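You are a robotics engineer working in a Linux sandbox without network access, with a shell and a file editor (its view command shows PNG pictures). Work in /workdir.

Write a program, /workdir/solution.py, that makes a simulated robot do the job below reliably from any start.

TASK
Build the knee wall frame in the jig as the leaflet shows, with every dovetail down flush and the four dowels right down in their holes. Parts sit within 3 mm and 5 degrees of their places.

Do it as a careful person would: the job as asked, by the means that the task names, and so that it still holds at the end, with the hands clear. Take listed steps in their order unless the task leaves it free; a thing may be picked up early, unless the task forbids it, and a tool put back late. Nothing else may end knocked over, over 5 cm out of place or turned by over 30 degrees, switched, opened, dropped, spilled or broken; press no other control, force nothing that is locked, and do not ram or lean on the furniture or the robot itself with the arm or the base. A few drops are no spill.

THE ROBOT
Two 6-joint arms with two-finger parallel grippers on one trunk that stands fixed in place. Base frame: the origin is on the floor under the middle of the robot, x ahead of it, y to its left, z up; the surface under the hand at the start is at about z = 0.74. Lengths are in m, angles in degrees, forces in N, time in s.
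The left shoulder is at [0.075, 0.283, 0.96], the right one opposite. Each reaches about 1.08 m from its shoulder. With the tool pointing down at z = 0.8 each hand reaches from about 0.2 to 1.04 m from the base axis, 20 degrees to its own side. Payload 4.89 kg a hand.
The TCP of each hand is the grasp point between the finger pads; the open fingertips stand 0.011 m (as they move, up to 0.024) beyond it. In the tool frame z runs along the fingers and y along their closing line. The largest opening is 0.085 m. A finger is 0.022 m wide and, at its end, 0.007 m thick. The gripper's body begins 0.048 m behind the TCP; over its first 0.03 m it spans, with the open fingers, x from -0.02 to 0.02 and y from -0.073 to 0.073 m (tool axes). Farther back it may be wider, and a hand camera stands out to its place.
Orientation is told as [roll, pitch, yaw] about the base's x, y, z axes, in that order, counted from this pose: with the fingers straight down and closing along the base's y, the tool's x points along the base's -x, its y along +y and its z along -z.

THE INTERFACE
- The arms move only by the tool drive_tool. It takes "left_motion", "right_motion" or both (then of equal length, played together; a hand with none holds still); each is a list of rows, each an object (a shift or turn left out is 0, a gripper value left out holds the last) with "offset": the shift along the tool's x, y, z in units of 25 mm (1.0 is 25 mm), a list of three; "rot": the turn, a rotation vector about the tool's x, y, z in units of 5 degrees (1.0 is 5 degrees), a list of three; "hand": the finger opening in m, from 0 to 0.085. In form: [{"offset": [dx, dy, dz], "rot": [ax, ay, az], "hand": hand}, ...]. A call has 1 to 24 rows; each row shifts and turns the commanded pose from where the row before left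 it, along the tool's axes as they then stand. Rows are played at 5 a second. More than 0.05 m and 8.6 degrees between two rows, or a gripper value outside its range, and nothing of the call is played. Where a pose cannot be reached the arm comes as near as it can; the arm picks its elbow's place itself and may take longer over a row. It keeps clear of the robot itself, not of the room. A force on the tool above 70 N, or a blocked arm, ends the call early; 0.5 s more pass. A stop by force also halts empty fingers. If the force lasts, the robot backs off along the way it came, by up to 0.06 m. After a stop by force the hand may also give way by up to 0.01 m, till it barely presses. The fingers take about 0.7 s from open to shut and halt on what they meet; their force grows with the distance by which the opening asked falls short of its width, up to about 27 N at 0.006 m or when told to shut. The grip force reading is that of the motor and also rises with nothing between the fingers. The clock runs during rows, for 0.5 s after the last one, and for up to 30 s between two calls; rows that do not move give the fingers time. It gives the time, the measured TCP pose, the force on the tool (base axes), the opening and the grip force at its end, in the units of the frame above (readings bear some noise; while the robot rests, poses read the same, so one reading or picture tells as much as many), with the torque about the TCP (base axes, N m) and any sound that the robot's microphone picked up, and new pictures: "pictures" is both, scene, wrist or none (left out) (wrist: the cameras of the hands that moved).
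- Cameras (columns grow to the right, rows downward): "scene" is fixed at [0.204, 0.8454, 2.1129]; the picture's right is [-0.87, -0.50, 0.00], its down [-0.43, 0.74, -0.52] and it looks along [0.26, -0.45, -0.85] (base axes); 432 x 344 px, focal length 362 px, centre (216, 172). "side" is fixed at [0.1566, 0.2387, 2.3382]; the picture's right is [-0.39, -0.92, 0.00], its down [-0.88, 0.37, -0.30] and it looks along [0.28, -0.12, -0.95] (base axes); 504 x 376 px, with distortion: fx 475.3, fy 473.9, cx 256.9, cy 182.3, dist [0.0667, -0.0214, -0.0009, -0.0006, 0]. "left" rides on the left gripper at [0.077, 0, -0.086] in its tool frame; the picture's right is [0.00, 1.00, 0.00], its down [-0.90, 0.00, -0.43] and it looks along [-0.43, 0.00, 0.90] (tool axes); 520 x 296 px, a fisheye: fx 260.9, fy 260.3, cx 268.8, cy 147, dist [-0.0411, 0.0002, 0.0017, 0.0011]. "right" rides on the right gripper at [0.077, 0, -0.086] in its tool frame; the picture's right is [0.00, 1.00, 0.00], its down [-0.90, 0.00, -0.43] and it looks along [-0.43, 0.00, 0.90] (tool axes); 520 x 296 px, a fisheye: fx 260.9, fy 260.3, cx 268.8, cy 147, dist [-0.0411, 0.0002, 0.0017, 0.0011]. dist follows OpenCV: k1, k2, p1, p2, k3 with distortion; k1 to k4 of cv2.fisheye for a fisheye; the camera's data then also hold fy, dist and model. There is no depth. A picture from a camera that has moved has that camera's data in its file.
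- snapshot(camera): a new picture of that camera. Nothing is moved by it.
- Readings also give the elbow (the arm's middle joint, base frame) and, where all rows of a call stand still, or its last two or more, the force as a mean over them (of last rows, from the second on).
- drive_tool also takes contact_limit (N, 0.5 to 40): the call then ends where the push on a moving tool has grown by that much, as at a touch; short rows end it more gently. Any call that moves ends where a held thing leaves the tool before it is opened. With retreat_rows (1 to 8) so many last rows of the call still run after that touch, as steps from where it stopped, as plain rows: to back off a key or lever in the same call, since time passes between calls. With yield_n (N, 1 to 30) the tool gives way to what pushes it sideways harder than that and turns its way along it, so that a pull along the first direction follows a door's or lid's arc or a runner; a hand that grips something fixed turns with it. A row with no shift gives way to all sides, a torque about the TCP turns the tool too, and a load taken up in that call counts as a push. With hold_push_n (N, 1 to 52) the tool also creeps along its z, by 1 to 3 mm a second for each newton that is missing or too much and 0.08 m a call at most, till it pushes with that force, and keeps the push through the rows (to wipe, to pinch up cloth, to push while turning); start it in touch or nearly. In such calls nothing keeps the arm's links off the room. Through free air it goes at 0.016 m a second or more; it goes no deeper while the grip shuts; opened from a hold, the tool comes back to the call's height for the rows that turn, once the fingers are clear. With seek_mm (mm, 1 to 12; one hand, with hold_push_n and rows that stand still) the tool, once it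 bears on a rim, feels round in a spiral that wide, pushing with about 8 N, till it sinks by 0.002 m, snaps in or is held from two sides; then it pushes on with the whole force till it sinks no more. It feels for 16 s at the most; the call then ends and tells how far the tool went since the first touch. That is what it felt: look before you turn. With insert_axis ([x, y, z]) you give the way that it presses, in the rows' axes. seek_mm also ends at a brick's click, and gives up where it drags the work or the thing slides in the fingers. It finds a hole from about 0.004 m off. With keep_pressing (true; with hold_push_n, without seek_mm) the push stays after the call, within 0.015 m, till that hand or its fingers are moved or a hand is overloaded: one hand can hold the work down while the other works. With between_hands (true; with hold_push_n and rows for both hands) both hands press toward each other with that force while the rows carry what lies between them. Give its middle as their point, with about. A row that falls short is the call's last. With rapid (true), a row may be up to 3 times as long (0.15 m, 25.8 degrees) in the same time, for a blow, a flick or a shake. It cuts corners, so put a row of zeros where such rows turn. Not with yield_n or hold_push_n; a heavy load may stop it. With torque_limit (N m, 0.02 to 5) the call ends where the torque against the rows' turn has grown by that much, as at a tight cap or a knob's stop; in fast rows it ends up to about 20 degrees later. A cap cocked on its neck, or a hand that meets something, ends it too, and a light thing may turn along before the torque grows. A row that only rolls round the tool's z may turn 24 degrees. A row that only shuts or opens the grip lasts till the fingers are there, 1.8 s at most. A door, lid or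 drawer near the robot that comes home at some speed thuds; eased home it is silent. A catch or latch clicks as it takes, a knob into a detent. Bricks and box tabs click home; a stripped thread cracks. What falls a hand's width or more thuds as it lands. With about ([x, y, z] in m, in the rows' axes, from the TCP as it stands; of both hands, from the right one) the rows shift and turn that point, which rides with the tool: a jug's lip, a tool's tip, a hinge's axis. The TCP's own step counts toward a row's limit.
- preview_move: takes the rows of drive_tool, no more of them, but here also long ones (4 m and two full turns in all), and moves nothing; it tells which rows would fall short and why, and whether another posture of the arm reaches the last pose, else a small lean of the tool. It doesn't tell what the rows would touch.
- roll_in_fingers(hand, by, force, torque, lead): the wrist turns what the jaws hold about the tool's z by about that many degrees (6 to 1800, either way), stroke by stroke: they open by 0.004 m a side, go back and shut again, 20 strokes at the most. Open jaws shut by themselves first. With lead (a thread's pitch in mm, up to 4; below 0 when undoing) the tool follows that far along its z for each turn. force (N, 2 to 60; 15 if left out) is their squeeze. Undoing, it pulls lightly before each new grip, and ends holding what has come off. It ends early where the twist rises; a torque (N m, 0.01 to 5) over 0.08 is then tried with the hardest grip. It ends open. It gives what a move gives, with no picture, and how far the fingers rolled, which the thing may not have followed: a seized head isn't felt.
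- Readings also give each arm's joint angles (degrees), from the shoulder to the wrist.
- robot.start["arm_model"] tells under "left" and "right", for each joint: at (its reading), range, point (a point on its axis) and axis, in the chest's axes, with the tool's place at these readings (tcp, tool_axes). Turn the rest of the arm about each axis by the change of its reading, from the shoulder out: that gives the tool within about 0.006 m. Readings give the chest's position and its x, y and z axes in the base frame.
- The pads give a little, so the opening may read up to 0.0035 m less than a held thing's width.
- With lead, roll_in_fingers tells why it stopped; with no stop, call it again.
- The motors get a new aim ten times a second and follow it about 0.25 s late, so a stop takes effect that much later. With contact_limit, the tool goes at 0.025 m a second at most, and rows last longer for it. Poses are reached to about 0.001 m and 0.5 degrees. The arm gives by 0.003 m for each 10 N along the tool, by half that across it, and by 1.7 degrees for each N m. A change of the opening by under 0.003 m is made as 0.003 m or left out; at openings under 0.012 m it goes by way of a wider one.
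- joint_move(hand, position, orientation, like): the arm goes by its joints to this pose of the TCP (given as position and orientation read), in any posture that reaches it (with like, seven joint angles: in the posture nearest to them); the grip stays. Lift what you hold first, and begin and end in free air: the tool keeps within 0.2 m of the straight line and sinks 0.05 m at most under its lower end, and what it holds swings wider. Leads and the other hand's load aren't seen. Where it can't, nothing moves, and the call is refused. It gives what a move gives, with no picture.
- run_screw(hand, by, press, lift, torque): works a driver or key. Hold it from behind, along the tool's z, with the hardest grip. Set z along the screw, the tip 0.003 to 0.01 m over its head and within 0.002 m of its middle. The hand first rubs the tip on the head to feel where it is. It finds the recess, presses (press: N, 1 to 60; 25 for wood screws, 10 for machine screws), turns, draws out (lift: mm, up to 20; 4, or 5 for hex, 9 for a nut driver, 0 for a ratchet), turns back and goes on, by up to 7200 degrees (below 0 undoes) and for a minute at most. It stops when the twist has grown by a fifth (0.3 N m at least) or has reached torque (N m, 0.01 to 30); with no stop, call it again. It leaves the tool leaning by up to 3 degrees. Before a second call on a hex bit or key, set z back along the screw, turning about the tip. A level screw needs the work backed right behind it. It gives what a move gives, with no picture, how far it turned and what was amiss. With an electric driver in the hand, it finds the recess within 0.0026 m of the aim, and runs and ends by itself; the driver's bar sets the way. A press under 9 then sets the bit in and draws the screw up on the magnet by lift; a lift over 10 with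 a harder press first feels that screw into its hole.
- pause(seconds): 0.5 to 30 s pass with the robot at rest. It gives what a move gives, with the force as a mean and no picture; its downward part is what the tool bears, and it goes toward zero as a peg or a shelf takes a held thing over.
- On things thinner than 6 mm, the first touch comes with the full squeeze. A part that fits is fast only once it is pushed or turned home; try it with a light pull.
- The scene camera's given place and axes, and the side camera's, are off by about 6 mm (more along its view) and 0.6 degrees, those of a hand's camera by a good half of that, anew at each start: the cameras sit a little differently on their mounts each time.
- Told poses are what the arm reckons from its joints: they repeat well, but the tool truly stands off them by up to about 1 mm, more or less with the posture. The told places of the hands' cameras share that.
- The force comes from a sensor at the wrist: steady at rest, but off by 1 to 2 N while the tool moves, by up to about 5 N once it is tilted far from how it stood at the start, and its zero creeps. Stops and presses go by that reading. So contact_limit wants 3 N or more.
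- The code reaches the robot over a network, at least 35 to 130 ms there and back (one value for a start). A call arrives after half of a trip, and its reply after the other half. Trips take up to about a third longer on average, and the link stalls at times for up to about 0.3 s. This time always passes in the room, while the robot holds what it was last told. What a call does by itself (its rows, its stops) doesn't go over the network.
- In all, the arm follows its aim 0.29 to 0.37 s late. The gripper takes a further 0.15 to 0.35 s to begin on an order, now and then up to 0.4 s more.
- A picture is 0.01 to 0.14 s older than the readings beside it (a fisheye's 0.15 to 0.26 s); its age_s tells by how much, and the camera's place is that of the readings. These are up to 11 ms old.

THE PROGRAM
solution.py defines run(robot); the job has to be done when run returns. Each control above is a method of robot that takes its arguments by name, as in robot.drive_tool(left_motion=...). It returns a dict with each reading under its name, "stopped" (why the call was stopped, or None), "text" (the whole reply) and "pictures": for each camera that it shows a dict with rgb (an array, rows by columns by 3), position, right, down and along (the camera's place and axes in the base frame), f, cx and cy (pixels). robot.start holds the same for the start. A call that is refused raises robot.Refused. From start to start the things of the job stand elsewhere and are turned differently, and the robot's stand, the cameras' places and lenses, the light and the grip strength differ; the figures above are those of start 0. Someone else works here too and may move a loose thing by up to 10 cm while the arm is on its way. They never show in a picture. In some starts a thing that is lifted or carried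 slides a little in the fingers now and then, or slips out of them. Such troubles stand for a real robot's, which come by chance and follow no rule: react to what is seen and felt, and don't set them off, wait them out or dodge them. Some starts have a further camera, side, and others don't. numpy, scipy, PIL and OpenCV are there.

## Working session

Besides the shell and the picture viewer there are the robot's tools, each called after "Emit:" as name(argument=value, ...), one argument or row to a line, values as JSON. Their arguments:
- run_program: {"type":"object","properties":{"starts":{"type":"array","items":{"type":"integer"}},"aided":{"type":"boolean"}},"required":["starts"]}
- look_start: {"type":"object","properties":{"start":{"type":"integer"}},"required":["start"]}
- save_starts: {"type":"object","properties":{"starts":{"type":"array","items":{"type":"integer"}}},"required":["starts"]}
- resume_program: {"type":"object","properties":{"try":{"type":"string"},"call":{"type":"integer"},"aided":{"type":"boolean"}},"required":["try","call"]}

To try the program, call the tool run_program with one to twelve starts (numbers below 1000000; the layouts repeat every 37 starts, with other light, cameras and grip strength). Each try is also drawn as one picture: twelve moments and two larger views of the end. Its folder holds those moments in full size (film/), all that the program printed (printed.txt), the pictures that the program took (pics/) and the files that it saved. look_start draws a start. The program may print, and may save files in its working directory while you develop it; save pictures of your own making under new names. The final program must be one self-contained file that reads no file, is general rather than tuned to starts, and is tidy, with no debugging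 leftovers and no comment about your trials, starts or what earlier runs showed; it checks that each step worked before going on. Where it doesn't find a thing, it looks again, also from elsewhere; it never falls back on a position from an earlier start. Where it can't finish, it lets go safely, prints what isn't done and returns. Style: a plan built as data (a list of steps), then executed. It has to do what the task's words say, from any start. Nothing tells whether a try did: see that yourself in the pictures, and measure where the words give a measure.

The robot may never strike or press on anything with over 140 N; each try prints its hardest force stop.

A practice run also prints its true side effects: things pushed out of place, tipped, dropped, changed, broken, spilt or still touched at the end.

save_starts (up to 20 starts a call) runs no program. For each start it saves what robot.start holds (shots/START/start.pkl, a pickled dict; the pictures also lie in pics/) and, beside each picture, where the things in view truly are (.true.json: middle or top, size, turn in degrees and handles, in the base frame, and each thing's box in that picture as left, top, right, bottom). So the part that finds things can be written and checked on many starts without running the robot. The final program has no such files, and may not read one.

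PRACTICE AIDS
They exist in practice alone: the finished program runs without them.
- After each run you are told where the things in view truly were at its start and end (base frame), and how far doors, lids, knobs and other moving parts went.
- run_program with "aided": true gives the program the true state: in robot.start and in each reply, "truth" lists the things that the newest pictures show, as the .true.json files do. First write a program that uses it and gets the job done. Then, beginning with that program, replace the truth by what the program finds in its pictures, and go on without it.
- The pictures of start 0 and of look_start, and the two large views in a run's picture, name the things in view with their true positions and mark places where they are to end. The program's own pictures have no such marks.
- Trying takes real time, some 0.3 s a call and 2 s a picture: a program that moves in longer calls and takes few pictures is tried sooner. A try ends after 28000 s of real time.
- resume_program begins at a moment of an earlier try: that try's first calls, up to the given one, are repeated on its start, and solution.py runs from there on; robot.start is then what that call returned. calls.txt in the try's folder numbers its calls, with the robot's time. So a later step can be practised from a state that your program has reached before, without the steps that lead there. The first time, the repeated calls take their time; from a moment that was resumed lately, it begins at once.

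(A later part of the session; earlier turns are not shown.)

```bash
cd /workdir; cat src/b_vis.py
```

```text
# ---------------------------------------------------------------- pictures

@dataclass(eq=False)
class Camera:
    """What is learnt about a hand camera: the error of its mount and the colour it gives the table."""
    mount: np.ndarray
    grey: np.ndarray


class View:
    """One picture of a hand camera, with the tool's pose at that moment."""

    def __init__(self, camera, picture, tool, opening):
        self.camera, self.lens, self.tool, self.rgb = camera, picture, tool, picture["rgb"]
        axes = np.array([picture["right"], picture["down"], picture["along"]]).T
        self.told = compose(Rotation.from_matrix(axes).as_matrix(), picture["position"])
        self.field = np.zeros(self.rgb.shape[:2], np.uint8)
        cv2.circle(self.field, (round(picture["cx"]), round(picture["cy"])), round(1.04 * picture["f"]), 1, -1)
        self.field[[0, 1, -2, -1]] = self.field[:, [0, 1, -2, -1]] = 0
        self.clear = self.field & ~self._fingers(opening)

    def _fingers(self, opening):
        tip, pad = fingertip_reach(opening), opening / 2
        finger = [(0.013, pad - 0.003, tip + 0.002), (0.013, pad + 0.010, tip + 0.002),
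                  (0.016, pad + 0.015, tip - 0.035), (0.016, pad - 0.003, tip - 0.045)]
        links = [(0.02, pad - 0.001, tip - 0.04), (0.02, pad + 0.034, tip - 0.039),
                 (0.02, 0.075, -0.08), (0.02, 0.006, -0.07)]
        palm = [(0.023, 0, -0.044), (0.023, 0.04, -0.044), (0.023, 0.04, -0.07), (0.023, 0, -0.07)]
        mask = np.zeros_like(self.field)
        for hull, side in product((finger, links, palm), (1, -1)):
            corners = [(k * x, side * y, z) for x, y, z in hull for k in (1, -1)]
            pixels = self.project(apply(inverse(self.pose) @ self.tool, corners))
            cv2.fillConvexPoly(mask, cv2.convexHull(pixels.astype(np.int32)), 1)
        return mask

    @property
    def pose(self):
        return self.told @ self.camera.mount

    @cached_property
    def image(self):
        """The picture in units of the table's grey. Where bright wood is clipped, its blue tells the rest."""
        image = self.rgb / self.camera.grey
        lost = np.maximum(image[..., 2:] * (1.43, 1.23, 1) - image, 0)
        return (image + lost * ramp(self.rgb.astype(float), 240, 254)).astype(np.float32)

    def project(self, points):
        """Pixel indices (column, row) of points in the camera's frame."""
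        lens = self.lens
        radius = np.hypot(points[..., 0], points[..., 1]) + 1e-12
        angle = np.minimum(np.arctan2(radius, points[..., 2]), 1.4)
        scale = angle * np.polyval([*lens["dist"][::-1], 1], angle ** 2) / radius
        return np.stack([lens["cx"] - 0.5 + lens["f"] * scale * points[..., 0],
                         lens["cy"] - 0.5 + lens["fy"] * scale * points[..., 1]], axis=-1).astype(np.float32)

    def look_at(self, points, raw=False):
        """The colour at a grid of points in the base frame, and which of them are in clear view."""
        pixels = self.project(apply(inverse(self.pose), points))
        return (cv2.remap(self.rgb if raw else self.image, pixels, None, cv2.INTER_LINEAR),
                cv2.remap(self.clear, pixels, None, cv2.INTER_NEAREST) > 0)


def table_grey(views):
    grid = Grid((0.7, 0), (0.4, 0.65), 0.01)
    colours = np.vstack([colour[seen] for colour, seen in (view.look_at(grid.at(TABLE), raw=True) for view in views)])
    warmth = colours[:, 0] / (colours[:, 2] + 1e-3)
    cool = colours[warmth < np.median(warmth)]
    low, high = np.percentile(cool[:, 1], (60, 85))
    return np.median(cool[(cool[:, 1] >= low) & (cool[:, 1] <= high)], axis=0)


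# ---------------------------------------------------------------- fitting shapes to edges

@dataclass
class Match:
    """How far (in pixels) the edges in a picture lie from those of a thing, and what moves them."""
    offset: np.ndarray
    weight: np.ndarray
    found: np.ndarray
    crosswise: np.ndarray
    by_thing: np.ndarray
    by_camera: np.ndarray


def step_height(drop, shape, held):
    """How strong an edge is. A held timber lies in the hand's shade, so any change of colour counts."""
    return np.linalg.norm(drop, axis=-1) * 0.7 if held and isinstance(shape, Bar) else drop @ shape.colour


def match_edges(view, image, camera, thing, reach, held):
    """Looks across each of the thing's edges for the strongest step within reach pixels."""
    shape, relative = thing.shape, inverse(camera) @ thing.pose
    edges = shape.edges(inverse(relative)[:3, 3])
    rotation, focal = relative[:3, :3], view.lens["f"]
    points = apply(relative, edges.points)
    pixels = view.project(points)
    seen = cv2.remap(view.field if held else view.clear, pixels[None], None, cv2.INTER_NEAREST)[0] > 0
    if seen.sum() < 4:
        return None
    points, pixels, rays = points[seen], pixels[seen], unit(points[seen])
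    normal = unit(np.cross(rays, edges.along[seen] @ rotation.T))
    normal *= np.sign(np.sum(normal * (edges.outward[seen] @ rotation.T), axis=1))[:, None]
    across = view.project(rays + normal / focal) - pixels
    along = view.project(rays + np.cross(normal, rays) / focal) - pixels
    steps = np.arange(-reach - 1, reach + 1.01, 0.25, dtype=np.float32)
    lines = pixels[:, None] + steps[:, None] * across[:, None]
    profile = sum(cv2.remap(image, lines + k * along[:, None], None, cv2.INTER_CUBIC) for k in (-1, 0, 1)) / 3
    drop = step_height(profile[:, :-6] - profile[:, 6:], shape, held)
    peak = np.clip(drop.argmax(axis=1), 1, drop.shape[1] - 2)
    before, top, after = (drop[np.arange(len(peak)), peak + k] for k in (-1, 0, 1))
    found = (top > shape.contrast) & (top >= before) & (top >= after)
    offset = steps[3:-3][peak] + 0.125 * np.clip((before - after) / (before - 2 * top + after - 1e-9), -1, 1)
    gain = normal * focal / np.linalg.norm(points, axis=1)[:, None]
    own = gain @ rotation
    return Match(offset, edges.weight[seen], found, edges.crosswise[seen],
                 np.c_[own, np.radians(np.cross(edges.points[seen], own))],
                 -np.c_[gain, np.radians(np.cross(points, gain))])


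def fit(views, things, reaches=(6, 4, 3, 2, 2), calibrate=False, held=False):
    """Moves the things, and with calibrate the camera mounts, until their edges lie on those seen.

    Each thing's support is then the share of its edges that the pictures bear out.
    """
    cameras = list(dict.fromkeys(view.camera for view in views))
    wobble = (3e-4,) * 3 + (0.04,) * 3 if len(views) > 1 else (1e-6,) * 6
    mount = (0.004, 0.004, 0.007) + (0.5,) * 3 if calibrate else (1e-6,) * 6
    slack = np.array([thing.slack for thing in things] + [wobble] * len(views) + [mount] * len(cameras))
    twists = np.zeros(slack.shape)
    poses, mounts = [thing.pose for thing in things], [camera.mount for camera in cameras]
    images = [view.image for view in views]
    for reach in reaches:
        normal, gradient = np.diag(slack.ravel() ** -2.0), -(twists / slack ** 2).ravel()
        tally = np.zeros((len(things), 2, 2))
        for (v, view), (t, thing) in product(enumerate(views, len(things)), enumerate(things)):
            match = match_edges(view, images[v - len(things)], view.pose @ twisted(twists[v]), thing, reach, held)
            if match is None:
                continue
            blocks = (t, v, len(things) + len(views) + cameras.index(view.camera))
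            columns = np.concatenate([6 * block + np.arange(6) for block in blocks])
            jacobian = np.hstack([match.by_thing, match.by_camera, match.by_camera])
            scale = reach / 4
            weight = match.weight * match.found / (scale ** 2 + match.offset ** 2)
            normal[np.ix_(columns, columns)] += jacobian.T @ (jacobian * weight[:, None])
            gradient[columns] += jacobian.T @ (weight * match.offset)
            near = match.found & (np.abs(match.offset) < 0.6 * reach)
            np.add.at(tally[t], match.crosswise.astype(int), np.c_[match.weight * near, match.weight])
        twists += np.linalg.solve(normal, gradient).reshape(-1, 6)
        for thing, start, twist, counts in zip(things, poses, twists, tally):
            thing.pose = start @ twisted(twist)
            thing.support = (counts[:, 0] + 0.15) / (counts[:, 1] + 0.3)
        for camera, start, twist in zip(cameras, mounts, twists[-len(cameras):]):
            camera.mount = start @ twisted(twist)


def scan(views, thing, poses, straddle, held=False):
    """Puts the thing at the one of many poses at which its edges show best."""
    poses, scores = np.array(poses), np.zeros((len(poses), 2, 2))
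    for view in views:
        image = cv2.GaussianBlur(view.image, (0, 0), 1.5)
        edges = thing.shape.edges(apply(inverse(thing.pose), view.pose[:3, 3]))
        groups = np.c_[edges.crosswise, ~edges.crosswise] * edges.weight[:, None]
        for first in range(0, len(poses), 1000):
            relative = inverse(view.pose) @ poses[first:first + 1000]
            inner, outer = (view.project((edges.points + k * straddle * edges.outward) @ relative[:, :3, :3].mT
                                         + relative[:, None, :3, 3]) for k in (-1, 1))
            seen = cv2.remap(view.field if held else view.clear, outer, None, cv2.INTER_NEAREST)
            drop = cv2.remap(image, inner, None, cv2.INTER_LINEAR) - cv2.remap(image, outer, None, cv2.INTER_LINEAR)
            strength = np.tanh(step_height(drop, thing.shape, held) / 0.3) * seen
            scores[first:first + 1000] += np.dstack([strength @ groups, seen @ groups])
    thing.pose = poses[np.sum(scores[..., 0] / (scores[..., 1] + 3), axis=1).argmax()]


def tipped_poses(tool, grip, play):
    """The ways in which a held thing can have both shifted and tipped between the pads."""
    shifts = np.zeros((41, 19, 4, 4))
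    shifts[..., 0, 3], shifts[..., 2, 3] = np.mgrid[-play:play:41j, -0.012:0.024:19j]
    return tool @ np.vstack([shifts.reshape(-1, 4, 4) + pose(pitch=pitch) for pitch in range(-30, 31, 2)]) @ grip


def find_held(view, shape, grip):
    """The part between the pads: where it was, else slid, else tipped. None if it cannot be made out."""
    last, found = view.tool @ grip, []
    searches = [(lambda: [last], 0), (lambda: [raised(last, rise) for rise in np.arange(-0.016, 0.024, 0.0005)], 0.05),
                (lambda: tipped_poses(view.tool, grip, min(shape.length / 2, 0.03)), 0.3)]
    for poses, handicap in searches:
        trusted = shape.kind is DOWEL and handicap < 0.1
        held = Thing(shape, last, (0.0002, 0.0005, 0.003, 0.3, 0.3, 0.3) if trusted else (0.003, 0.0005, 0.003, 0.3, 3, 0.3))
        scan([view], held, poses(), 0.0012, held=True)
        fit([view], [held], (6, 4, 3, 2, 2), held=True)
        found.append((min(held.support) - handicap, held))
        if min(held.support) > 0.7:
            break
    score, held = max(found, key=lambda entry: entry[0])
    return held if score > 0.4 else None


def find_hole(view, seat):
    """The dowel's seat, moved onto the hole that is seen there."""
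    hole = Thing(HOLE, raised(seat, HOLE_DEPTH - DOWEL_LENGTH), (0.003, 0.003) + (1e-5,) * 4)
    fit([view], [hole], (5, 3, 2, 2))
    return raised(hole.pose, DOWEL_LENGTH - HOLE_DEPTH) if min(hole.support) > 0.6 else seat


# ---------------------------------------------------------------- searching the table

class Grid:
    """A level raster over the table: rows run along y, columns along x."""

    def __init__(self, middle, half_size, cell=0.002):
        self.cell, self.corner = cell, np.subtract(middle, half_size)
        self.xy = np.dstack(np.meshgrid(*(np.arange(0, 2 * half, cell) for half in half_size))) + self.corner

    def at(self, z):
        return np.dstack([self.xy, np.full(self.xy.shape[:2], z)]).astype(np.float32)

    def fill(self, layer, corners, value):
        cv2.fillPoly(layer, [np.round((corners[:, :2] - self.corner) / self.cell).astype(np.int32)], value)

    def mean(self, layer, corners):
        mask = np.zeros(layer.shape, np.uint8)
        self.fill(mask, corners, 1)
        return cv2.mean(layer, mask)[0]


def woodiness(colour):
    return ramp(colour[..., 0] - 0.4 * colour[..., 2], 0.7, 1.05)


def yellowness(colour):
    return ramp((colour[..., 1] - colour[..., 2]) / (colour[..., 1] + 0.2), 0.3, 0.45)


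def orangeness(colour):
    return ramp((colour[..., 0] - colour[..., 1]) / (colour[..., 0] + 0.4), 0.15, 0.22)


def evidence(views, points, quality):
    """A colour quality at a grid of points, one layer for each view; not a number where unseen."""
    return np.array([np.where(seen, quality(colour), np.nan) for colour, seen in
                     (view.look_at(points) for view in views)], np.float32)


def agreed(layers):
    """What the views that see a point agree on, but for one in many: only a surface at that very point passes."""
    ranked = np.sort(layers, axis=0)
    return np.nan_to_num(np.where(np.isfinite(layers).sum(axis=0) > 4, ranked[1], ranked[0]))


def averaged(layers):
    return np.nansum(layers, axis=0) / (np.isfinite(layers).sum(axis=0) + 0.3)


def find_jig(views):
    grid = Grid((0.65, 0), (0.5, 0.7), 0.004)
    yellow = averaged(evidence(views, grid.at(BOARD + 0.018), yellowness)).astype(np.float32)
    stencil, best = Grid((0, 0), (0.362, 0.362), grid.cell), (0.4, None)
    for yaw in range(-44, 45, 2):
        kernel = np.zeros(stencil.xy.shape[:2], np.float32)
        for outline in JIG.outlines:
            stencil.fill(kernel, apply(pose(yaw=yaw), np.pad(outline, ((0, 0), (0, 1)))), 1)
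        _, score, _, (column, row) = cv2.minMaxLoc(cv2.filter2D(yellow, -1, kernel / kernel.sum()))
        if score > best[0]:
            best = score, Thing(JIG, pose(*grid.xy[row, column], FRAME_TOP, yaw=yaw))
    return best[1]


def find_leaflet(views, jig):
    """Looks for the leaflet in the strip of table behind the jig."""
    places = product(np.arange(0.24, 0.44, 0.008), np.arange(-0.1, 0.45, 0.008), range(-12, 13, 3))
    poses = [jig.pose @ pose(x, y, TABLE - FRAME_TOP, yaw=yaw) for x, y, yaw in places]
    leaflet = Thing(LEAFLET, poses[0])
    scan(views, leaflet, poses, 0.006)
    fit(views, [leaflet])
    return leaflet


def bar_scores(layer, cell, length, width):
    """For each cell, how well a bar along x with its middle there explains the layer."""
    def band(long, wide, dx=0.0, dy=0.0):
        size = tuple(2 * round(side / cell / 2 - 0.5) + 1 for side in (long, wide))
        return np.roll(cv2.blur(layer, size), (round(dy / cell), round(dx / cell)), axis=(0, 1))

    inside = np.minimum(*(band(length / 2 - 0.015, width - 0.01, k * (length / 4 - 0.008)) for k in (1, -1)))
    tips = sum(band(0.01, 0.014, k * (length / 2 - 0.008)) - band(0.01, 0.014, k * (length / 2 + 0.007))
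               for k in (1, -1))
    sides = sum(band(length - 0.03, 0.006, 0, k * (width / 2 + 0.005)) for k in (1, -1))
    return 0.6 * inside + 0.2 * tips - 0.35 * sides


def find_bars(grid, layer, length, width=WIDTH):
    """Yields (score, x, y, yaw) of the best places for a bar of this size, the best first."""
    rows, columns = np.nonzero(cv2.erode(layer, np.ones((7, 7))) > 0.5)
    if not len(rows):
        return []
    found = []
    for yaw in np.arange(0, 180, np.clip(0.8 / length, 1.5, 6)):
        turn = cv2.getRotationMatrix2D((0, 0), yaw, 1)
        cells = np.c_[columns, rows] @ turn[:, :2].T
        turn[:, 2] = 40 - cells.min(axis=0)
        size = np.ptp(cells, axis=0).astype(int) + 80
        scores = bar_scores(cv2.warpAffine(layer, turn, tuple(size)), grid.cell, length, width)
        peaks = np.argwhere((scores > 0.5) & (scores == cv2.dilate(scores, np.ones((15, 15)))))
        places = (peaks[:, ::-1] - turn[:, 2]) @ turn[:, :2] * grid.cell + grid.corner
        found += [(scores[tuple(peak)], *place, yaw) for peak, place in zip(peaks, places)]
    return sorted(found, reverse=True)


def socket_pattern(views, thing):
    """How much darker the places of the thing's sockets are than those where it should have none."""
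    places = list(product({x for x, _ in thing.shape.sockets} | {0}, (1, -1)))
    if thing.shape is END_STUD:
        places += product((-0.088, 0.088), (1, -1))
    patch = np.array(list(product((-0.004, 0, 0.004), (0.009, 0.012), (0,))))
    points = np.array([apply(thing.pose, patch * (1, side, 1) + (x, 0, 0)) for x, side in places], np.float32)
    light = averaged(evidence(views, points, lambda colour: colour[..., 0]))
    light, cut = light.mean(axis=1), np.array([place in thing.shape.sockets for place in places])
    if not cut.any():
        return 1.0
    return float(np.mean(light[~cut]) + np.min(light[~cut])) / 2 - np.mean(light[cut])


def find_timbers(views, grid, wanted, known):
    """Timbers of the wanted shapes that stand upright on the table."""
    top, timbers = TABLE + HEIGHT, []
    layer = agreed(evidence(views, grid.at(top), woodiness))
    for thing in known:
        grid.fill(layer, footprint(thing, 0.004), 0)
    for length in sorted({shape.length for shape in wanted}, reverse=True):
        shapes = [shape for shape in dict.fromkeys(wanted) if shape.length == length]
        missing = sum(shape.length == length for shape in wanted)
        for _, x, y, yaw in find_bars(grid, layer, length):
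            options = [Thing(shape, pose(x, y, top, yaw=yaw + turn)) for shape in shapes for turn in (0, 180)]
            if not missing or grid.mean(layer, footprint(options[0], -0.012)) < 0.6:
                continue
            timber = max(options, key=lambda option: socket_pattern(views, option))
            fit(views, [timber])
            if min(timber.support) > 0.7:
                grid.fill(layer, footprint(timber, 0.004), 0)
                timbers.append(timber)
                missing -= 1
    return timbers


def find_racked_dowels(views, grid, known):
    """Dowels that stand in the rack: thin orange things that all views see at one spot."""
    layer = np.mean([averaged(evidence(views, grid.at(RACKED_DOWEL_TOP - depth), orangeness))
                     for depth in (0.008, 0.018, 0.028)], axis=0).astype(np.float32)
    for thing in known:
        grid.fill(layer, footprint(thing, 0.008), 0)
    spots = cv2.blur(layer, (3, 3)) - cv2.blur(layer, (17, 17))
    dowels = []
    for row, column in np.argwhere((spots > 0.45) & (spots == cv2.dilate(spots, np.ones((13, 13))))):
        dowel = Thing(RACKED_DOWEL, pose(*grid.xy[row, column], RACKED_DOWEL_TOP), (0.005, 0.005) + (1e-5,) * 4)
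        fit(views, [dowel], (3, 2, 2))
        if dowel.support[0] > 0.65:
            dowels.append(dowel)
    return dowels


# ---------------------------------------------------------------- searching for what has fallen

def relief(views, grid):
    """Points on wooden surfaces, each at the height at which the views agree best on the grain."""
    def features(view):
        image = view.image
        light = np.log(image.mean(axis=2) + 0.1)
        grain = cv2.GaussianBlur(light, (0, 0), 0.7) - cv2.GaussianBlur(light, (0, 0), 3)
        grain /= np.sqrt(cv2.GaussianBlur(grain ** 2, (0, 0), 3) + 1e-4)
        wood = ramp((image[..., 0] - image[..., 2]) / (image[..., 0] + 0.1), 0.08, 0.16) * ramp(image[..., 0], 0.45, 0.7)
        return np.dstack([grain, wood, light, view.clear]).astype(np.float32)

    images, heights, scores = [features(view) for view in views], np.arange(TABLE + 0.02, TABLE + 0.17, 0.002), []
    for z in heights:
        pixels = [view.project(apply(inverse(view.pose).astype(np.float32), grid.at(z))) for view in views]
        samples = np.array([cv2.remap(image, where, None, cv2.INTER_LINEAR) for image, where in zip(images, pixels)])
        grain, wood, light, clear = np.moveaxis(samples, -1, 0)
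        seen = (clear > 0.99).astype(np.float32)
        count, own = seen.sum(axis=0), (seen * grain ** 2).sum(axis=0)
        pairs = np.maximum(count - 1, 1)
        alike = cv2.blur(((seen * grain).sum(axis=0) ** 2 - own) / pairs, (7, 7)) / (cv2.blur(own, (7, 7)) + 0.3)
        spread = np.sqrt((seen * (light - (seen * light).sum(axis=0) / (pairs + 1)) ** 2).sum(axis=0) / pairs)
        scores.append((alike - cv2.blur(spread, (3, 3))) * ((seen * (1 - wood)).sum(axis=0) < 0.7) * (count >= 3))
    return np.dstack([grid.xy, heights[np.argmax(scores, axis=0)]]), np.max(scores, axis=0) > 0.4


def main_plane(points):
    """The pose of the plane, facing up, on which most of the points lie, and those points in it."""
    triples = points[np.random.default_rng(0).integers(len(points), size=(300, 3))]
    normals = unit(np.cross(triples[:, 1] - triples[:, 0], triples[:, 2] - triples[:, 0]))
    close = np.abs(normals @ points.T - np.sum(normals * triples[:, 0], axis=1)[:, None]) < 0.002
    near = close[np.argmax(close.sum(axis=1) * (np.abs(normals[:, 2]) > 0.6))]
    for _ in range(3):
        middle = points[near].mean(axis=0)
        along, _, normal = np.linalg.svd(points[near] - middle, full_matrices=False)[2]
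        near = np.abs((points - middle) @ normal) < 0.0025
    normal = normal * np.sign(normal[2])
    plane = compose(np.c_[along, np.cross(normal, along), normal], middle)
    return plane, apply(inverse(plane), points[near])


def cover_with(points, shapes, cell):
    """For each shape, the poses in the points' plane at which its upper face covers them best."""
    placings = []
    turns = np.arange(-4, 4.1, 1) if np.ptp(points[:, 0]) > 0.17 else np.arange(0, 180, 3)
    for shape in shapes:
        size = tuple(2 * round(side / cell / 2 - 0.5) + 1 for side in (shape.body, shape.width))
        options = []
        for turn in turns:
            cells = apply(pose(yaw=-turn), points)[:, :2] / cell
            corner = cells.min(axis=0) - size
            layer = np.zeros((np.ptp(cells, axis=0) + 2 * np.array(size)).astype(int)[::-1], np.float32)
            np.add.at(layer, tuple(np.round(cells - corner).astype(int).T[::-1]), 1)
            inside = cv2.GaussianBlur(cv2.boxFilter(layer, -1, size, normalize=False), (0, 0), 1.5)
            _, count, _, place = cv2.minMaxLoc(inside)
            options.append((count / (np.prod(size) + len(points) - count), turn, *(place + corner) * cell))
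        best = max(options)
        across = [option for option in options if abs(wrap(2 * (option[1] - best[1]))) > 120]
        placings += [(score, shape, pose(yaw=turn) @ pose(x, y)) for score, turn, x, y in [best, max(across or [best])]]
    return placings


def top_side_pattern(views, thing):
    """For a timber on its side: how much more its +y side than its -y side looks like its top."""
    timber, scores = thing.shape.kind, []
    for side in (1, -1):
        if timber.tails:
            patch = product((-1, 1), (0.007, 0.01), (0.016, 0.021, 0.026))
            points = [[(end * (timber.body / 2 + x), side * y, -0.008) for end, x, y in patch]]
            scores.append(agreed(evidence(views, apply(thing.pose, points).astype(np.float32), woodiness)).mean())
            continue
        facing = [view for view in views if side * apply(inverse(thing.pose), view.pose[:3, 3])[1] > 0.07]
        rows = [(side * HEIGHT / 2, -0.008), (side * HEIGHT / 2, -0.03), (side * 0.02, 0)]
        points = [[(x + dx, y, z) for (x, _), dx in product(timber.sockets[1:4], (-0.025, 0, 0.025))] for y, z in rows]
        light = averaged(evidence(facing or views, apply(thing.pose, points).astype(np.float32), lambda c: c[..., 0]))
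        light = light.reshape(3, -1, 3)
        scores.append(np.max(np.mean(1 - light[..., 1] / (light[..., ::2].mean(axis=2) + 0.05), axis=1)))
    return scores[0] - scores[1]


def identify(views, plane, placings, obstacles):
    """Of the timbers that could lie at these places, the one that the edges bear out best."""
    best, found = max(score for score, _, _ in placings), []
    for score, shape, place in placings:
        if score < max(0.8 * best, 0.3):
            continue
        for turn in (0, 180):
            thing = Thing(shape, plane @ place @ pose(yaw=turn), ANY_WAY)
            scan(views, thing, [thing.pose @ pose(shift) for shift in np.arange(-1, 1, 0.02) * shape.body / 5], 0.002)
            fit(views, [thing], (5, 4, 3, 2, 2))
            if isinstance(shape, Timber):
                pattern = 0.1 + 0.2 * np.clip(socket_pattern(views, thing), -0.5, 0.5) * bool(shape.sockets)
            else:
                pattern = 0.2 * top_side_pattern(views, thing) if shape is shape.kind.on_side else 0
            if min(thing.support) > 0.45 and obstacles.room(thing.pose, bulk(shape, 0.016)) > 0.002:
                found.append((np.sum(thing.support) + score + pattern, thing))
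    return max(found, key=lambda entry: entry[0])[1] if found else None


def find_strays(views, grid, wanted, known):
    """Timbers of the wanted shapes that lie any way, and the middles of wood that could not be made out."""
    points, sure = relief(views, grid)
    sure[sure] = Obstacles(known).distances(points[sure]) > 0.004
    strays, unknown, wanted = [], [], list(wanted)
    while wanted:
        solid = cv2.morphologyEx(sure.astype(np.uint8), cv2.MORPH_OPEN, np.ones((3, 3)))
        _, labels = cv2.connectedComponents(cv2.dilate(solid, np.ones((5, 5))))
        sizes = np.bincount(labels[solid > 0], minlength=1)
        if sizes.max() < 200:
            break
        heap = (labels == sizes.argmax()) & (solid > 0)
        plane, face = main_plane(points[heap])
        shapes = [shape for timber in dict.fromkeys(wanted) for shape in (timber, timber.on_side, timber.upside_down)]
        stray = identify(views, plane, cover_with(face, shapes, grid.cell), Obstacles(known + strays))
        if stray:
            sure[sure] = Obstacles([stray]).distances(points[sure]) > 0.006
            wanted.remove(stray.shape.kind)
            strays.append(stray)
        if not stray or sure[heap].mean() > 0.8:
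            sure &= ~heap
            unknown.append(plane[:3, 3])
    return strays, unknown


def levelled(views, thing):
    """The thing laid exactly flat, if it lies on the table or the board."""
    level = level_under(thing)
    if level is not None:
        thing = Thing(thing.shape, pose(*thing.pose[:2, 3], level + thing.shape.height, yaw=heading(thing.pose)))
        fit(views, [thing], (3, 2, 2))
    return thing


def open_views(views, thing, obstacles):
    """The views in which nothing stands in front of the thing."""
    def hidden_share(eye):
        edges = thing.shape.edges(apply(inverse(thing.pose), eye))
        return obstacles.hide(eye, apply(thing.pose, edges.points)).mean()

    return [view for view in views if hidden_share(view.pose[:3, 3]) < 0.2]


def orange_clouds(views, grid, obstacles):
    """Clouds of points that look orange in all views that can see them, the largest first."""
    points = np.array([grid.at(z) for z in np.arange(TABLE, FRAME_TOP + DOWEL_LENGTH, grid.cell)])
    layers = np.stack([evidence(views, level, orangeness) for level in points], axis=1)
    orange = np.nansum(layers, axis=0) > 1.5
    layers, likely = layers[:, orange], points[orange]
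    layers[np.array([obstacles.hide(view.pose[:3, 3], likely) for view in views])] = np.nan
    orange[orange] = (averaged(layers) > 0.7) & (np.nansum(layers, axis=0) > 1.5) & (obstacles.distances(likely) > 0.002)
    labels, _ = ndimage.label(orange)
    sizes = np.bincount(labels[orange])
    return [points[labels == label] for label in np.argsort(-sizes)[:5] if sizes[label] > 60]


def find_fallen_dowels(views, grid, known):
    """Dowels that lie, lean or stand anywhere."""
    obstacles, dowels = Obstacles(known), []
    for cloud in orange_clouds(views, grid, obstacles):
        middle = cloud.mean(axis=0)
        axis = np.linalg.svd(cloud - middle, full_matrices=False)[2][0]
        x, y, z = axis * np.sign(axis[2] + 1e-9)
        start = pose(*middle, pitch=-np.degrees(np.arcsin(z)), yaw=np.degrees(np.arctan2(y, x))) @ pose(z=DOWEL_RADIUS)
        dowel = Thing(LYING_DOWEL, start, (0.005, 0.003, 0.005, 0.01, 8, 5))
        seen_from = open_views(views, dowel, obstacles)
        if len(seen_from) < 2:
            continue
        shifts = product(np.arange(-0.02, 0.021, 0.002), np.arange(-0.015, 0.01, 0.003), range(-15, 16, 5))
        scan(seen_from, dowel, [start @ pose(x, 0, z, pitch=pitch) for x, z, pitch in shifts], 0.002)
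        fit(seen_from, [dowel], (4, 3, 2, 2))
        if min(dowel.support) > 0.55 and not any(np.linalg.norm((d.pose - dowel.pose)[:3, 3]) < 0.01 for d in dowels):
            upright = dowel.pose[2, 0] > 0.9
            dowels.append(Thing(DOWEL, dowel.pose @ LYING_DOWEL.standing) if upright else levelled(seen_from, dowel))
    return dowels
```

```bash
cd /workdir; cat src/c_arm.py; cat src/devtail.py src/harness.py tmp/res20.py tmp/x1.py
```

```text
# ---------------------------------------------------------------- arms

class Setback(Exception):
    """A step did not go as it should."""


def backed_off(tool, distance):
    return tool @ pose(z=-distance)


def yaw_and_lean(tool):
    """Splits the tool's orientation into a turn about the vertical and a lean (a rotation vector)."""
    x, y, z, w = Rotation.from_matrix((tool @ FINGERS_DOWN)[:3, :3]).as_quat()
    yaw = np.degrees(2 * np.arctan2(z, w))
    return yaw, twist_between(pose(yaw=yaw), tool @ FINGERS_DOWN)[3:]


class Arm:
    """One arm with its gripper and camera. Both arms share the robot's latest reply."""

    def __init__(self, robot, name, reply):
        self.robot, self.name, self.reply = robot, name, reply
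        self.side = 1 if name == "left" else -1
        self.camera = Camera(np.eye(4), np.ones(3))
        model = robot.start["arm_model"][name]
        self.real_joints = np.any(model["axis"], axis=1)
        self.axes = unit(np.array(model["axis"])[self.real_joints])
        self.pivots = np.array(model["point"])[self.real_joints] + reply["chest position"]
        self.rest = np.array(model["at"])[self.real_joints]
        self.limits = np.array(model["range"])[self.real_joints] + (4, -4)
        self.limits[2, 0] = 18
        self.rest_tool = compose(np.array(model["tool_axes"]).T, np.add(model["tcp"], reply["chest position"]))

    def reading(self, name):
        return self.reply[f"{self.name}_{name}"]

    @property
    def tool(self):
        return pose(*self.reading("position"), *self.reading("orientation")) @ FINGERS_DOWN

    def joints_for(self, tool):
        """Joint angles for a tool pose, and whether they reach it within their limits, the wrist well up."""
        joints, weight = self.rest.copy(), np.array([1, 1, 1, 0.005, 0.005, 0.005])
        for _ in range(30):
            chain, axes, pivots = np.eye(4), [], []
            for axis, pivot, angle in zip(self.axes, self.pivots, joints - self.rest):
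                axes.append(chain[:3, :3] @ axis)
                pivots.append(apply(chain, pivot))
                turn = cv2.Rodrigues(axis * np.radians(angle))[0]
                chain = chain @ compose(turn, pivot - turn @ pivot)
            now = chain @ self.rest_tool
            error = (twist_between(now, tool).reshape(2, 3) @ now[:3, :3].T).ravel() * weight
            if np.abs(error).max() < 2e-4:
                break
            jacobian = np.c_[np.radians(np.cross(axes, now[:3, 3] - pivots)), axes].T * weight[:, None]
            change = np.linalg.solve(jacobian.T @ jacobian + 3e-8 * np.eye(6), jacobian.T @ error)
            joints += change * min(1, 30 / np.abs(change).max())
            joints[2] = max(joints[2], 3)
        joints[5] = wrap(joints[5])
        within = np.all((joints > self.limits[:, 0]) & (joints < self.limits[:, 1]))
        return joints, bool(within and np.abs(error).max() < 2e-4 and np.min(pivots[:5], axis=0)[2] > LOWEST_WRIST)

    def reaches(self, *tools):
        return all(self.joints_for(tool)[1] for tool in tools)

    def _line(self, start, goal, stride):
        """Poses on a straight line, turning the way round that the last joint allows."""
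        (yaw, lean), (goal_yaw, goal_lean) = yaw_and_lean(start), yaw_and_lean(goal)
        sense = -np.sign(self.axes[5] @ self.rest_tool[:3, 2])
        wrist_turn = sense * (self.joints_for(goal)[0][5] - self.joints_for(start)[0][5])
        turn, shift = wrist_turn + wrap(goal_yaw - yaw - wrist_turn), goal[:3, 3] - start[:3, 3]
        count = max(np.linalg.norm(shift) / stride, np.hypot(turn, np.linalg.norm(goal_lean - lean)) / 7.5, 1)
        return [pose(*start[:3, 3] + k * shift, yaw=yaw + k * turn)
                @ twisted(np.r_[0, 0, 0, lean + k * (goal_lean - lean)]) @ FINGERS_DOWN
                for k in np.linspace(0, 1, int(np.ceil(count)) + 1)[1:]]

    def path(self, goals, stride):
        poses = [self.tool]
        for goal in goals:
            poses += self._line(poses[-1], goal, stride)
        return poses

    def _drive(self, rows, **options):
        try:
            self.reply.update(self.robot.drive_tool(**{f"{self.name}_motion": rows}, **options))
        except self.robot.Refused as refusal:
            raise Setback(f"the {self.name} arm refused a move: {refusal}") from refusal
        return self.reply["stopped"]

    def _follow(self, goals, stride, opening=None, **options):
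        """Goes through the goals and tells why it stopped early, if it did."""
        path = self.path(goals, stride)
        twists = [twist_between(*pair) for pair in zip(path, path[1:] + path[-1:])]
        rows = [{"offset": (twist[:3] / 0.025).tolist(), "rot": (twist[3:] / 5).tolist()} for twist in twists]
        if opening is not None:
            rows[0]["hand"] = opening
        for first in range(0, len(rows), 24):
            stopped = self._drive(rows[first:first + 24], **options)
            if stopped:
                return stopped
        return None

    def move(self, *goals, stride=0.04, opening=None):
        stopped = self._follow(goals, stride, opening)
        if stopped:
            raise Setback(f"the {self.name} arm was stopped: {stopped}")

    def settle(self, goal):
        """Moves to the goal and takes up what error is left."""
        for _ in range(3):
            self.move(goal, stride=0.02)
            error = np.abs(twist_between(self.tool, goal))
            if error[:3].max() < 0.0007 and error[3:].max() < 0.4:
                return
        if error[:3].max() > 0.003 or error[3:].max() > 1.5:
            raise Setback(f"the {self.name} arm does not get to its goal")

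    def feel(self, *goals, force, stride=0.003):
        """Moves gently through the goals and tells whether something stopped it."""
        return bool(self._follow(goals, stride, contact_limit=force))

    def set_fingers(self, opening):
        self._drive([{"hand": opening}, {}])

    def look(self):
        self._drive([{}], pictures="wrist")
        return View(self.camera, self.reply["pictures"][self.name], self.tool, self.reading("finger_gap"))

    def rise(self):
        """Draws the empty hand back along its fingers and takes it up, drawn in where its reach demands."""
        if self.tool[2, 3] < TRAVEL_HEIGHT - 0.01:
            clear = backed_off(self.tool, min(0.05, TRAVEL_HEIGHT - self.tool[2, 3]))
            goal = raised(clear, TRAVEL_HEIGHT - clear[2, 3])
            while not self.reaches(goal) and goal[0, 3] > 0.6:
                goal = pose(x=-0.02) @ goal
            self.move(clear, goal)


# ======== development logging
import pickle as _pk, time as _tm, traceback as _tb, builtins as _bi
_LOG, _REC = [], []
def _log(*a): _LOG.append(' '.join(str(x) for x in a))
def _f(v, k=1000, n=1): return '[' + ' '.join(f'{x*k:.{n}f}' for x in np.ravel(v)) + ']'
def _p(m): return _f(m[:3, 3]) + _f(Rotation.from_matrix(m[:3, :3]).as_euler('xyz', degrees=True), 1)
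class _Proxy:
    def __init__(s, r): s.r, s.start, s.Refused, s.n = r, r.start, r.Refused, 0
    def __getattr__(s, name):
        def call(**kw):
            s.n += 1
            try: R = getattr(s.r, name)(**kw)
            except s.Refused as e:
                _REC.append(str(e)); _log(f'#{s.n} REFUSED', e); raise
            c = dict(R); c['pictures'] = {k: {a: b for a, b in v.items() if a != 'rgb'} for k, v in (R.get('pictures') or {}).items()}; _REC.append(c)
            h = 'left' if 'left_motion' in kw else 'right'
            o = {k: v for k, v in kw.items() if 'motion' not in k}
            if 'pictures' in o: _log(f'#{s.n} pic {h}', [(t['name'][:5], t['centre'], t['yaw'], t['tilt']) for t in R.get('truth', []) if np.linalg.norm(np.subtract(t['centre'], R[h + '_position'])[:2]) < 0.06] or '')
            else: _log(f'#{s.n} {h[0]} t{R["t"]:.0f} n{len(kw.get(h + "_motion", []))}', _f(R[h + '_position']), _f(R[h + '_orientation'], 1), 'F' + _f(R[h + '_contact_force'], 1), 'T' + _f(R[h + '_wrist_torque'], 1, 2), f'g{R[h + "_finger_gap"]*1000:.1f}', o or '', R['stopped'] or '')
            return R
        return call
_fit = fit
_quiet = [0]
def fit(views, things, *a, **k):
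    P = [t.pose for t in things]; _fit(views, things, *a, **k)
    if k.get('calibrate'): _log('   calib', _p(things[0].pose), _f(things[0].support, 1, 2), [_f(twist_between(np.eye(4), c.mount) * [1e3, 1e3, 1e3, 1, 1, 1], 1, 2) for c in dict.fromkeys(v.camera for v in views)])
    elif not _quiet[0]:
        for t, p in zip(things, P):
            _log('   fit', 'held' if k.get('held') else '', getattr(t.shape, 'name', type(t.shape).__name__), 'moved', _f(twist_between(p, t.pose) * [1e3, 1e3, 1e3, 1, 1, 1], 1, 2), 'sup', _f(t.support, 1, 2), _p(t.pose), ('tool ' + _p(inverse(views[0].tool) @ t.pose)) if k.get('held') else '')
def _wrap(cls, name, before=None, after=None):
    old = getattr(cls, name)
    def new(s, *a, **k):
        if before: before(s, *a)
        r = old(s, *a, **k)
        if after: after(s, r, *a)
        return r
    setattr(cls, name, new)
def _q(n): _quiet[0] += n
def _n(t): return t.shape.name[:5] + ('' if not isinstance(t.shape, Toppled) else '/side' if t.shape.width > 0.05 else '/down') + ('/lying' if t.shape is LYING_DOWEL else '')
def _stock(s): _log('   stock', '; '.join(_n(t) + _p(t.pose) + _f(t.support, 1, 2) for t in s.bench.loose))
_wrap(Builder, 'survey', lambda s, *a: _q(1), lambda s, r, *a: (_q(-1), _stock(s)))
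_seen = []
def _insp(s, r, site):
    _q(-1); _log('   found', '; '.join(_n(t) + _p(t.pose) + _f(t.support, 1, 2) for t in s.bench.loose if t not in _seen), 'unknown', _f(r), 'missing', [k.name for k in s.missing().elements()])
    T = {(t['name'][:10], tuple(t['centre']), t['yaw'], t['tilt']) for R in _REC[-14:] if isinstance(R, dict) for t in R.get('truth', []) if np.linalg.norm(np.subtract(t['centre'], site)[:2]) < 0.3 and (t['tilt'] > 1 or not 0.77 < t['centre'][2] < 0.81)}
    if T: _log('   truth', T)
def _insp0(s, site): _q(1); _seen[:] = s.bench.loose; _log('   SITE', _f(site))
_wrap(Builder, 'inspect', _insp0, _insp)
_wrap(Builder, 'set_part', lambda s, st: _log('==', st))
_wrap(Builder, 'roll_over', lambda s, st: _log('   ROLL'))
_wrap(Builder, 'move_aside', lambda s, st: _log('   ASIDE'))
_wrap(Builder, 'slide', lambda s, st: _log('   SLIDE'))
_wrap(Builder, 'reach_for', lambda s, r: _log('   route', _n(r.part), r.arm.name, 'cost', round(r.cost), 'open', round(r.hold.opening, 3), 'grip', _p(r.hold.grip), 'grasp', _p(r.grasp @ FINGERS_DOWN), 'seat', _p(r.seat) if r.seat is not None else ''))
def print(*a): _log('!!', *a); _bi.print(*[str(x)[:150] for x in a])
_run = run
def run(robot):
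    t0 = _tm.process_time()
    try: _run(_Proxy(robot))
    except BaseException: _log(_tb.format_exc()); _bi.print(_tb.format_exc()[-600:])
    finally:
        _log('cpu', round(_tm.process_time() - t0))
        open('log.txt', 'w').write('\n'.join(_LOG) + '\n')
        st = dict(robot.start); st['pictures'] = {}
        _pk.dump((st, _REC), open('rec.pkl', 'wb'))

# ---- dev harness: forced drops
_H = dict(rows=None, n=0)
_rng = None
_drive0 = Arm._drive
def _drive(s, rows, **o):
    if _H['rows'] is not None and not o and 'offset' in rows[0]:
        if _H['rows'] < len(rows):
            k = _H['rows']; _H['rows'] = None; rows = [dict(r) for r in rows[:k + 4]]
            spin = _rng.normal(size=3) * (0.4, 0.3, 0.0)
            for r in rows[max(k - 1, 0):k + 2]:
                v = np.add(r['rot'], spin); r['rot'] = (v * min(1, 1.7 / (np.linalg.norm(v) + 1e-9))).tolist()
            rows[max(k - 1, 0)]['hand'] = min(s.reading('finger_gap') + 0.02, 0.085)
            _drive0(s, rows); _drive0(s, [{'hand': 0}, {}, {}]); _log('   FORCED DROP'); return 'forced'
        _H['rows'] -= len(rows)
    return _drive0(s, rows, **o)
Arm._drive = _drive
_bring0 = Builder.bring
_dropped = Counter()
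def _bring(s):
    global _rng
    if _rng is None: _rng = np.random.default_rng(int(abs(s.bench.jig.pose[:2, 3].sum()) * 1e7) + SEED)
    st = s.todo[0]; r = s.carrying
    if _dropped[st] < REPEAT and s.is_bound_for(r, st) and not r.setbacks:
        _dropped[st] += 1
        if _rng.random() < CHANCE.get(st.shape, CHANCE.get(None, 0)):
            way = [r.held] + (s.bench.way_round(r, r.held[:3, 3]) if st.shape is DOWEL else []) + [r.seat]
            d = np.linalg.norm(np.diff([m[:2, 3] for m in way], axis=0), axis=1).sum()
            _H['rows'] = int(_rng.integers(7, 11) if _rng.random() < 0.35 else _rng.integers(11, 13 + d / 0.03))
    try: return _bring0(s)
    finally: _H['rows'] = None
Builder.bring = _bring
def _attempt(s, step, old=Builder.attempt):
    ok = old(s, step)
    if not ok: _log('!! GAVE UP'); _bi.print('GAVE UP', step)
    return ok
Builder.attempt = _attempt
ATTEMPTS, SEARCHES, REPEAT = 5, 1, 1
def print(*a):
    _log('!!', *a)
    if 'forced' not in str(a[0]) and 'Not done' not in str(a[0]) and _H.get('last') != a[0]: _bi.print(*[str(x)[:110] for x in a])
    _H['last'] = a[0]
_sort0 = Builder.sort_out
def _sort(s, part):
    try: return _sort0(s, part)
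    except Setback as e:
        if 'no way' in str(e):
            _H['n'] += 1
            if _H['n'] > 1: s.searches = 9
        raise
Builder.sort_out = _sort

def _survey(s):
    B = s.bench; B.jig = Thing(JIG, np.array([[1.0, 0.0, 0.0, 0.575], [0.0, 1.0, 0.0, -0.0001], [0.0, 0.0, 1.0, 0.815], [0.0, 0.0, 0.0, 1.0]])); B.leaflet = Thing(LEAFLET, np.array([[0.9997245287030423, -0.02347054679231407, 1.1947789461114837e-05, 0.8719004440551282], [0.02347054743773809, 0.9997245271287389, -5.709809210539622e-05, 0.1437876542945466], [-1.060437472673539e-05, 5.736278437923331e-05, 0.999999998298529, 0.7399995748181044], [0.0, 0.0, 0.0, 1.0]]))
    for a, m, g in zip(s.arms, [[[0.999994029540903, -0.0024538746087952655, -0.002432978000691922, -0.001639998300665853], [0.002432978001962424, 0.9999604457084851, -0.008554977295695385, -0.0012499994137523895], [0.002453874607535583, 0.008549006836598417, 0.9999604457084882, -0.000270005963983203], [0.0, 0.0, 0.0, 1.0]], [[0.9999946235074777, 0.001395484061709506, -0.0029674198171878016, 0.002079989275538362], [-0.0013970376091216106, 0.99999888814744, -0.0005215264161131161, 9.000315839410672e-05], [0.002966688736053029, 0.0005256692092169343, 0.9999954612046126, -0.001509997952644534], [0.0, 0.0, 0.0, 1.0]]], [[128.0, 131.0, 134.0], [118.0, 123.0, 124.0]]): a.camera.mount, a.camera.grey = np.array(m), np.array(g)
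    B.loose = [Thing(PLATE, pose(*[0.56, 0.3112, 0.803, -0.0, 0.0, -179.4])), Thing(PLATE, pose(*[0.5585, -0.31689999999999996, 0.803, -0.0, -0.0, -3.9])), Thing(END_STUD, pose(*[0.5162, 0.4687, 0.803, -0.0, 0.0, 179.2])), Thing(END_STUD, pose(*[0.5435, -0.4023, 0.803, 0.0, 0.0, 177.6])), Thing(JAMB_STUD, pose(*[0.5357999999999999, 0.4026, 0.803, 0.0, -0.0, 1.6])), Thing(JAMB_STUD, pose(*[0.4768, -0.4705, 0.803, -0.0, -0.0, 0.7])), Thing(HATCH_RAIL, pose(*[0.4908, 0.5646, 0.803, 0.0, -0.0, -25.6])), Thing(HATCH_RAIL, pose(*[0.485, -0.5973999999999999, 0.803, 0.0, 0.0, 176.1])), Thing(NOGGING, pose(*[0.7693, 0.5837, 0.803, -0.0, 0.0, 142.6])), Thing(NOGGING, pose(*[0.8685, -0.3232, 0.803, -0.0, 0.0, 104.9])), Thing(JACK_STUD, pose(*[0.7898, 0.4032, 0.803, -0.0, 0.0, 138.9])), Thing(JACK_STUD, pose(*[0.7509, -0.5247999999999999, 0.803, -0.0, 0.0, 36.9])), Thing(RACKED_DOWEL, pose(*[0.8446, -0.1975, 0.81, -0.0, -0.0, 0.0])), Thing(RACKED_DOWEL, pose(*[0.8447, -0.15259999999999999, 0.81, 0.0, 0.0, 0.0])), Thing(RACKED_DOWEL, pose(*[0.8447, -0.1076, 0.81, -0.0, 0.0, -0.0])), Thing(RACKED_DOWEL, pose(*[0.845, -0.062299999999999994, 0.81, -0.0, 0.0, -0.0]))]
    covered = np.vstack([apply(B.jig.pose, JIG.points)] + [footprint(part) for part in B.loose])
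    B.bounds = covered[:, :2].min(axis=0), covered[:, :2].max(axis=0)
    B.loose = [p for p in B.loose if p.shape.kind is DOWEL]
    B.placed = [Thing(t.shape, B.seat(t)) for t in s.todo[:12]]; del s.todo[:12]
    _log("   calib [575.0 -0.1 815.0][-0.0 -0.0 0.0] [0.90 0.85] ['[-1.64 -1.25 -0.27 0.49 -0.14 0.14]', '[2.08 0.09 -1.51 0.03 -0.17 -0.08]']")
    _log('   grey', [a.camera.grey.tolist() for a in s.arms])
Builder.survey = _survey


def _build(s):
    s.survey(); B = s.bench; st = s.todo[0]; J = B.jig.pose
    def lay(x, y, yaw, z):
        r = s.choose(st, [p for p in B.loose if p.shape is RACKED_DOWEL]); s.grasp(r); s.lift(); a = r.arm
        tool = J @ pose(x, y, z - FRAME_TOP + 0.075, yaw=yaw) @ pose(pitch=-25) @ pose(z=0) @ inverse(r.grip)
        s.travel(a, raised(tool, 0.1)); a.move(tool); s.release()
    lay(0.1, -0.42, 30, TABLE)
    s.track_down(st)
    p = [p for p in B.loose if p.shape is LYING_DOWEL][0]
    for way, k in ((0.05, 0), (-0.05, 40)):
        r = next(r for r in B.takes(p, p.shape.pushes) if not k or r.hold.cost >= 12); r.seat = p.pose @ pose(way); s.slide(r); s.track_down(st)
        p = [p for p in B.loose if p.shape is LYING_DOWEL][0]
    holds = LYING_DOWEL.holds; LYING_DOWEL.holds = [h for h in holds if h.span > 0.03 and h.cost > 40]
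    s.move_aside(B.way_aside(p, st)); s.track_down(st); LYING_DOWEL.holds = holds
    B.loose = [p for p in B.loose if p.shape is LYING_DOWEL]; s.todo = s.todo[:1]
    s.attempt(st)
Builder.build = _build
```

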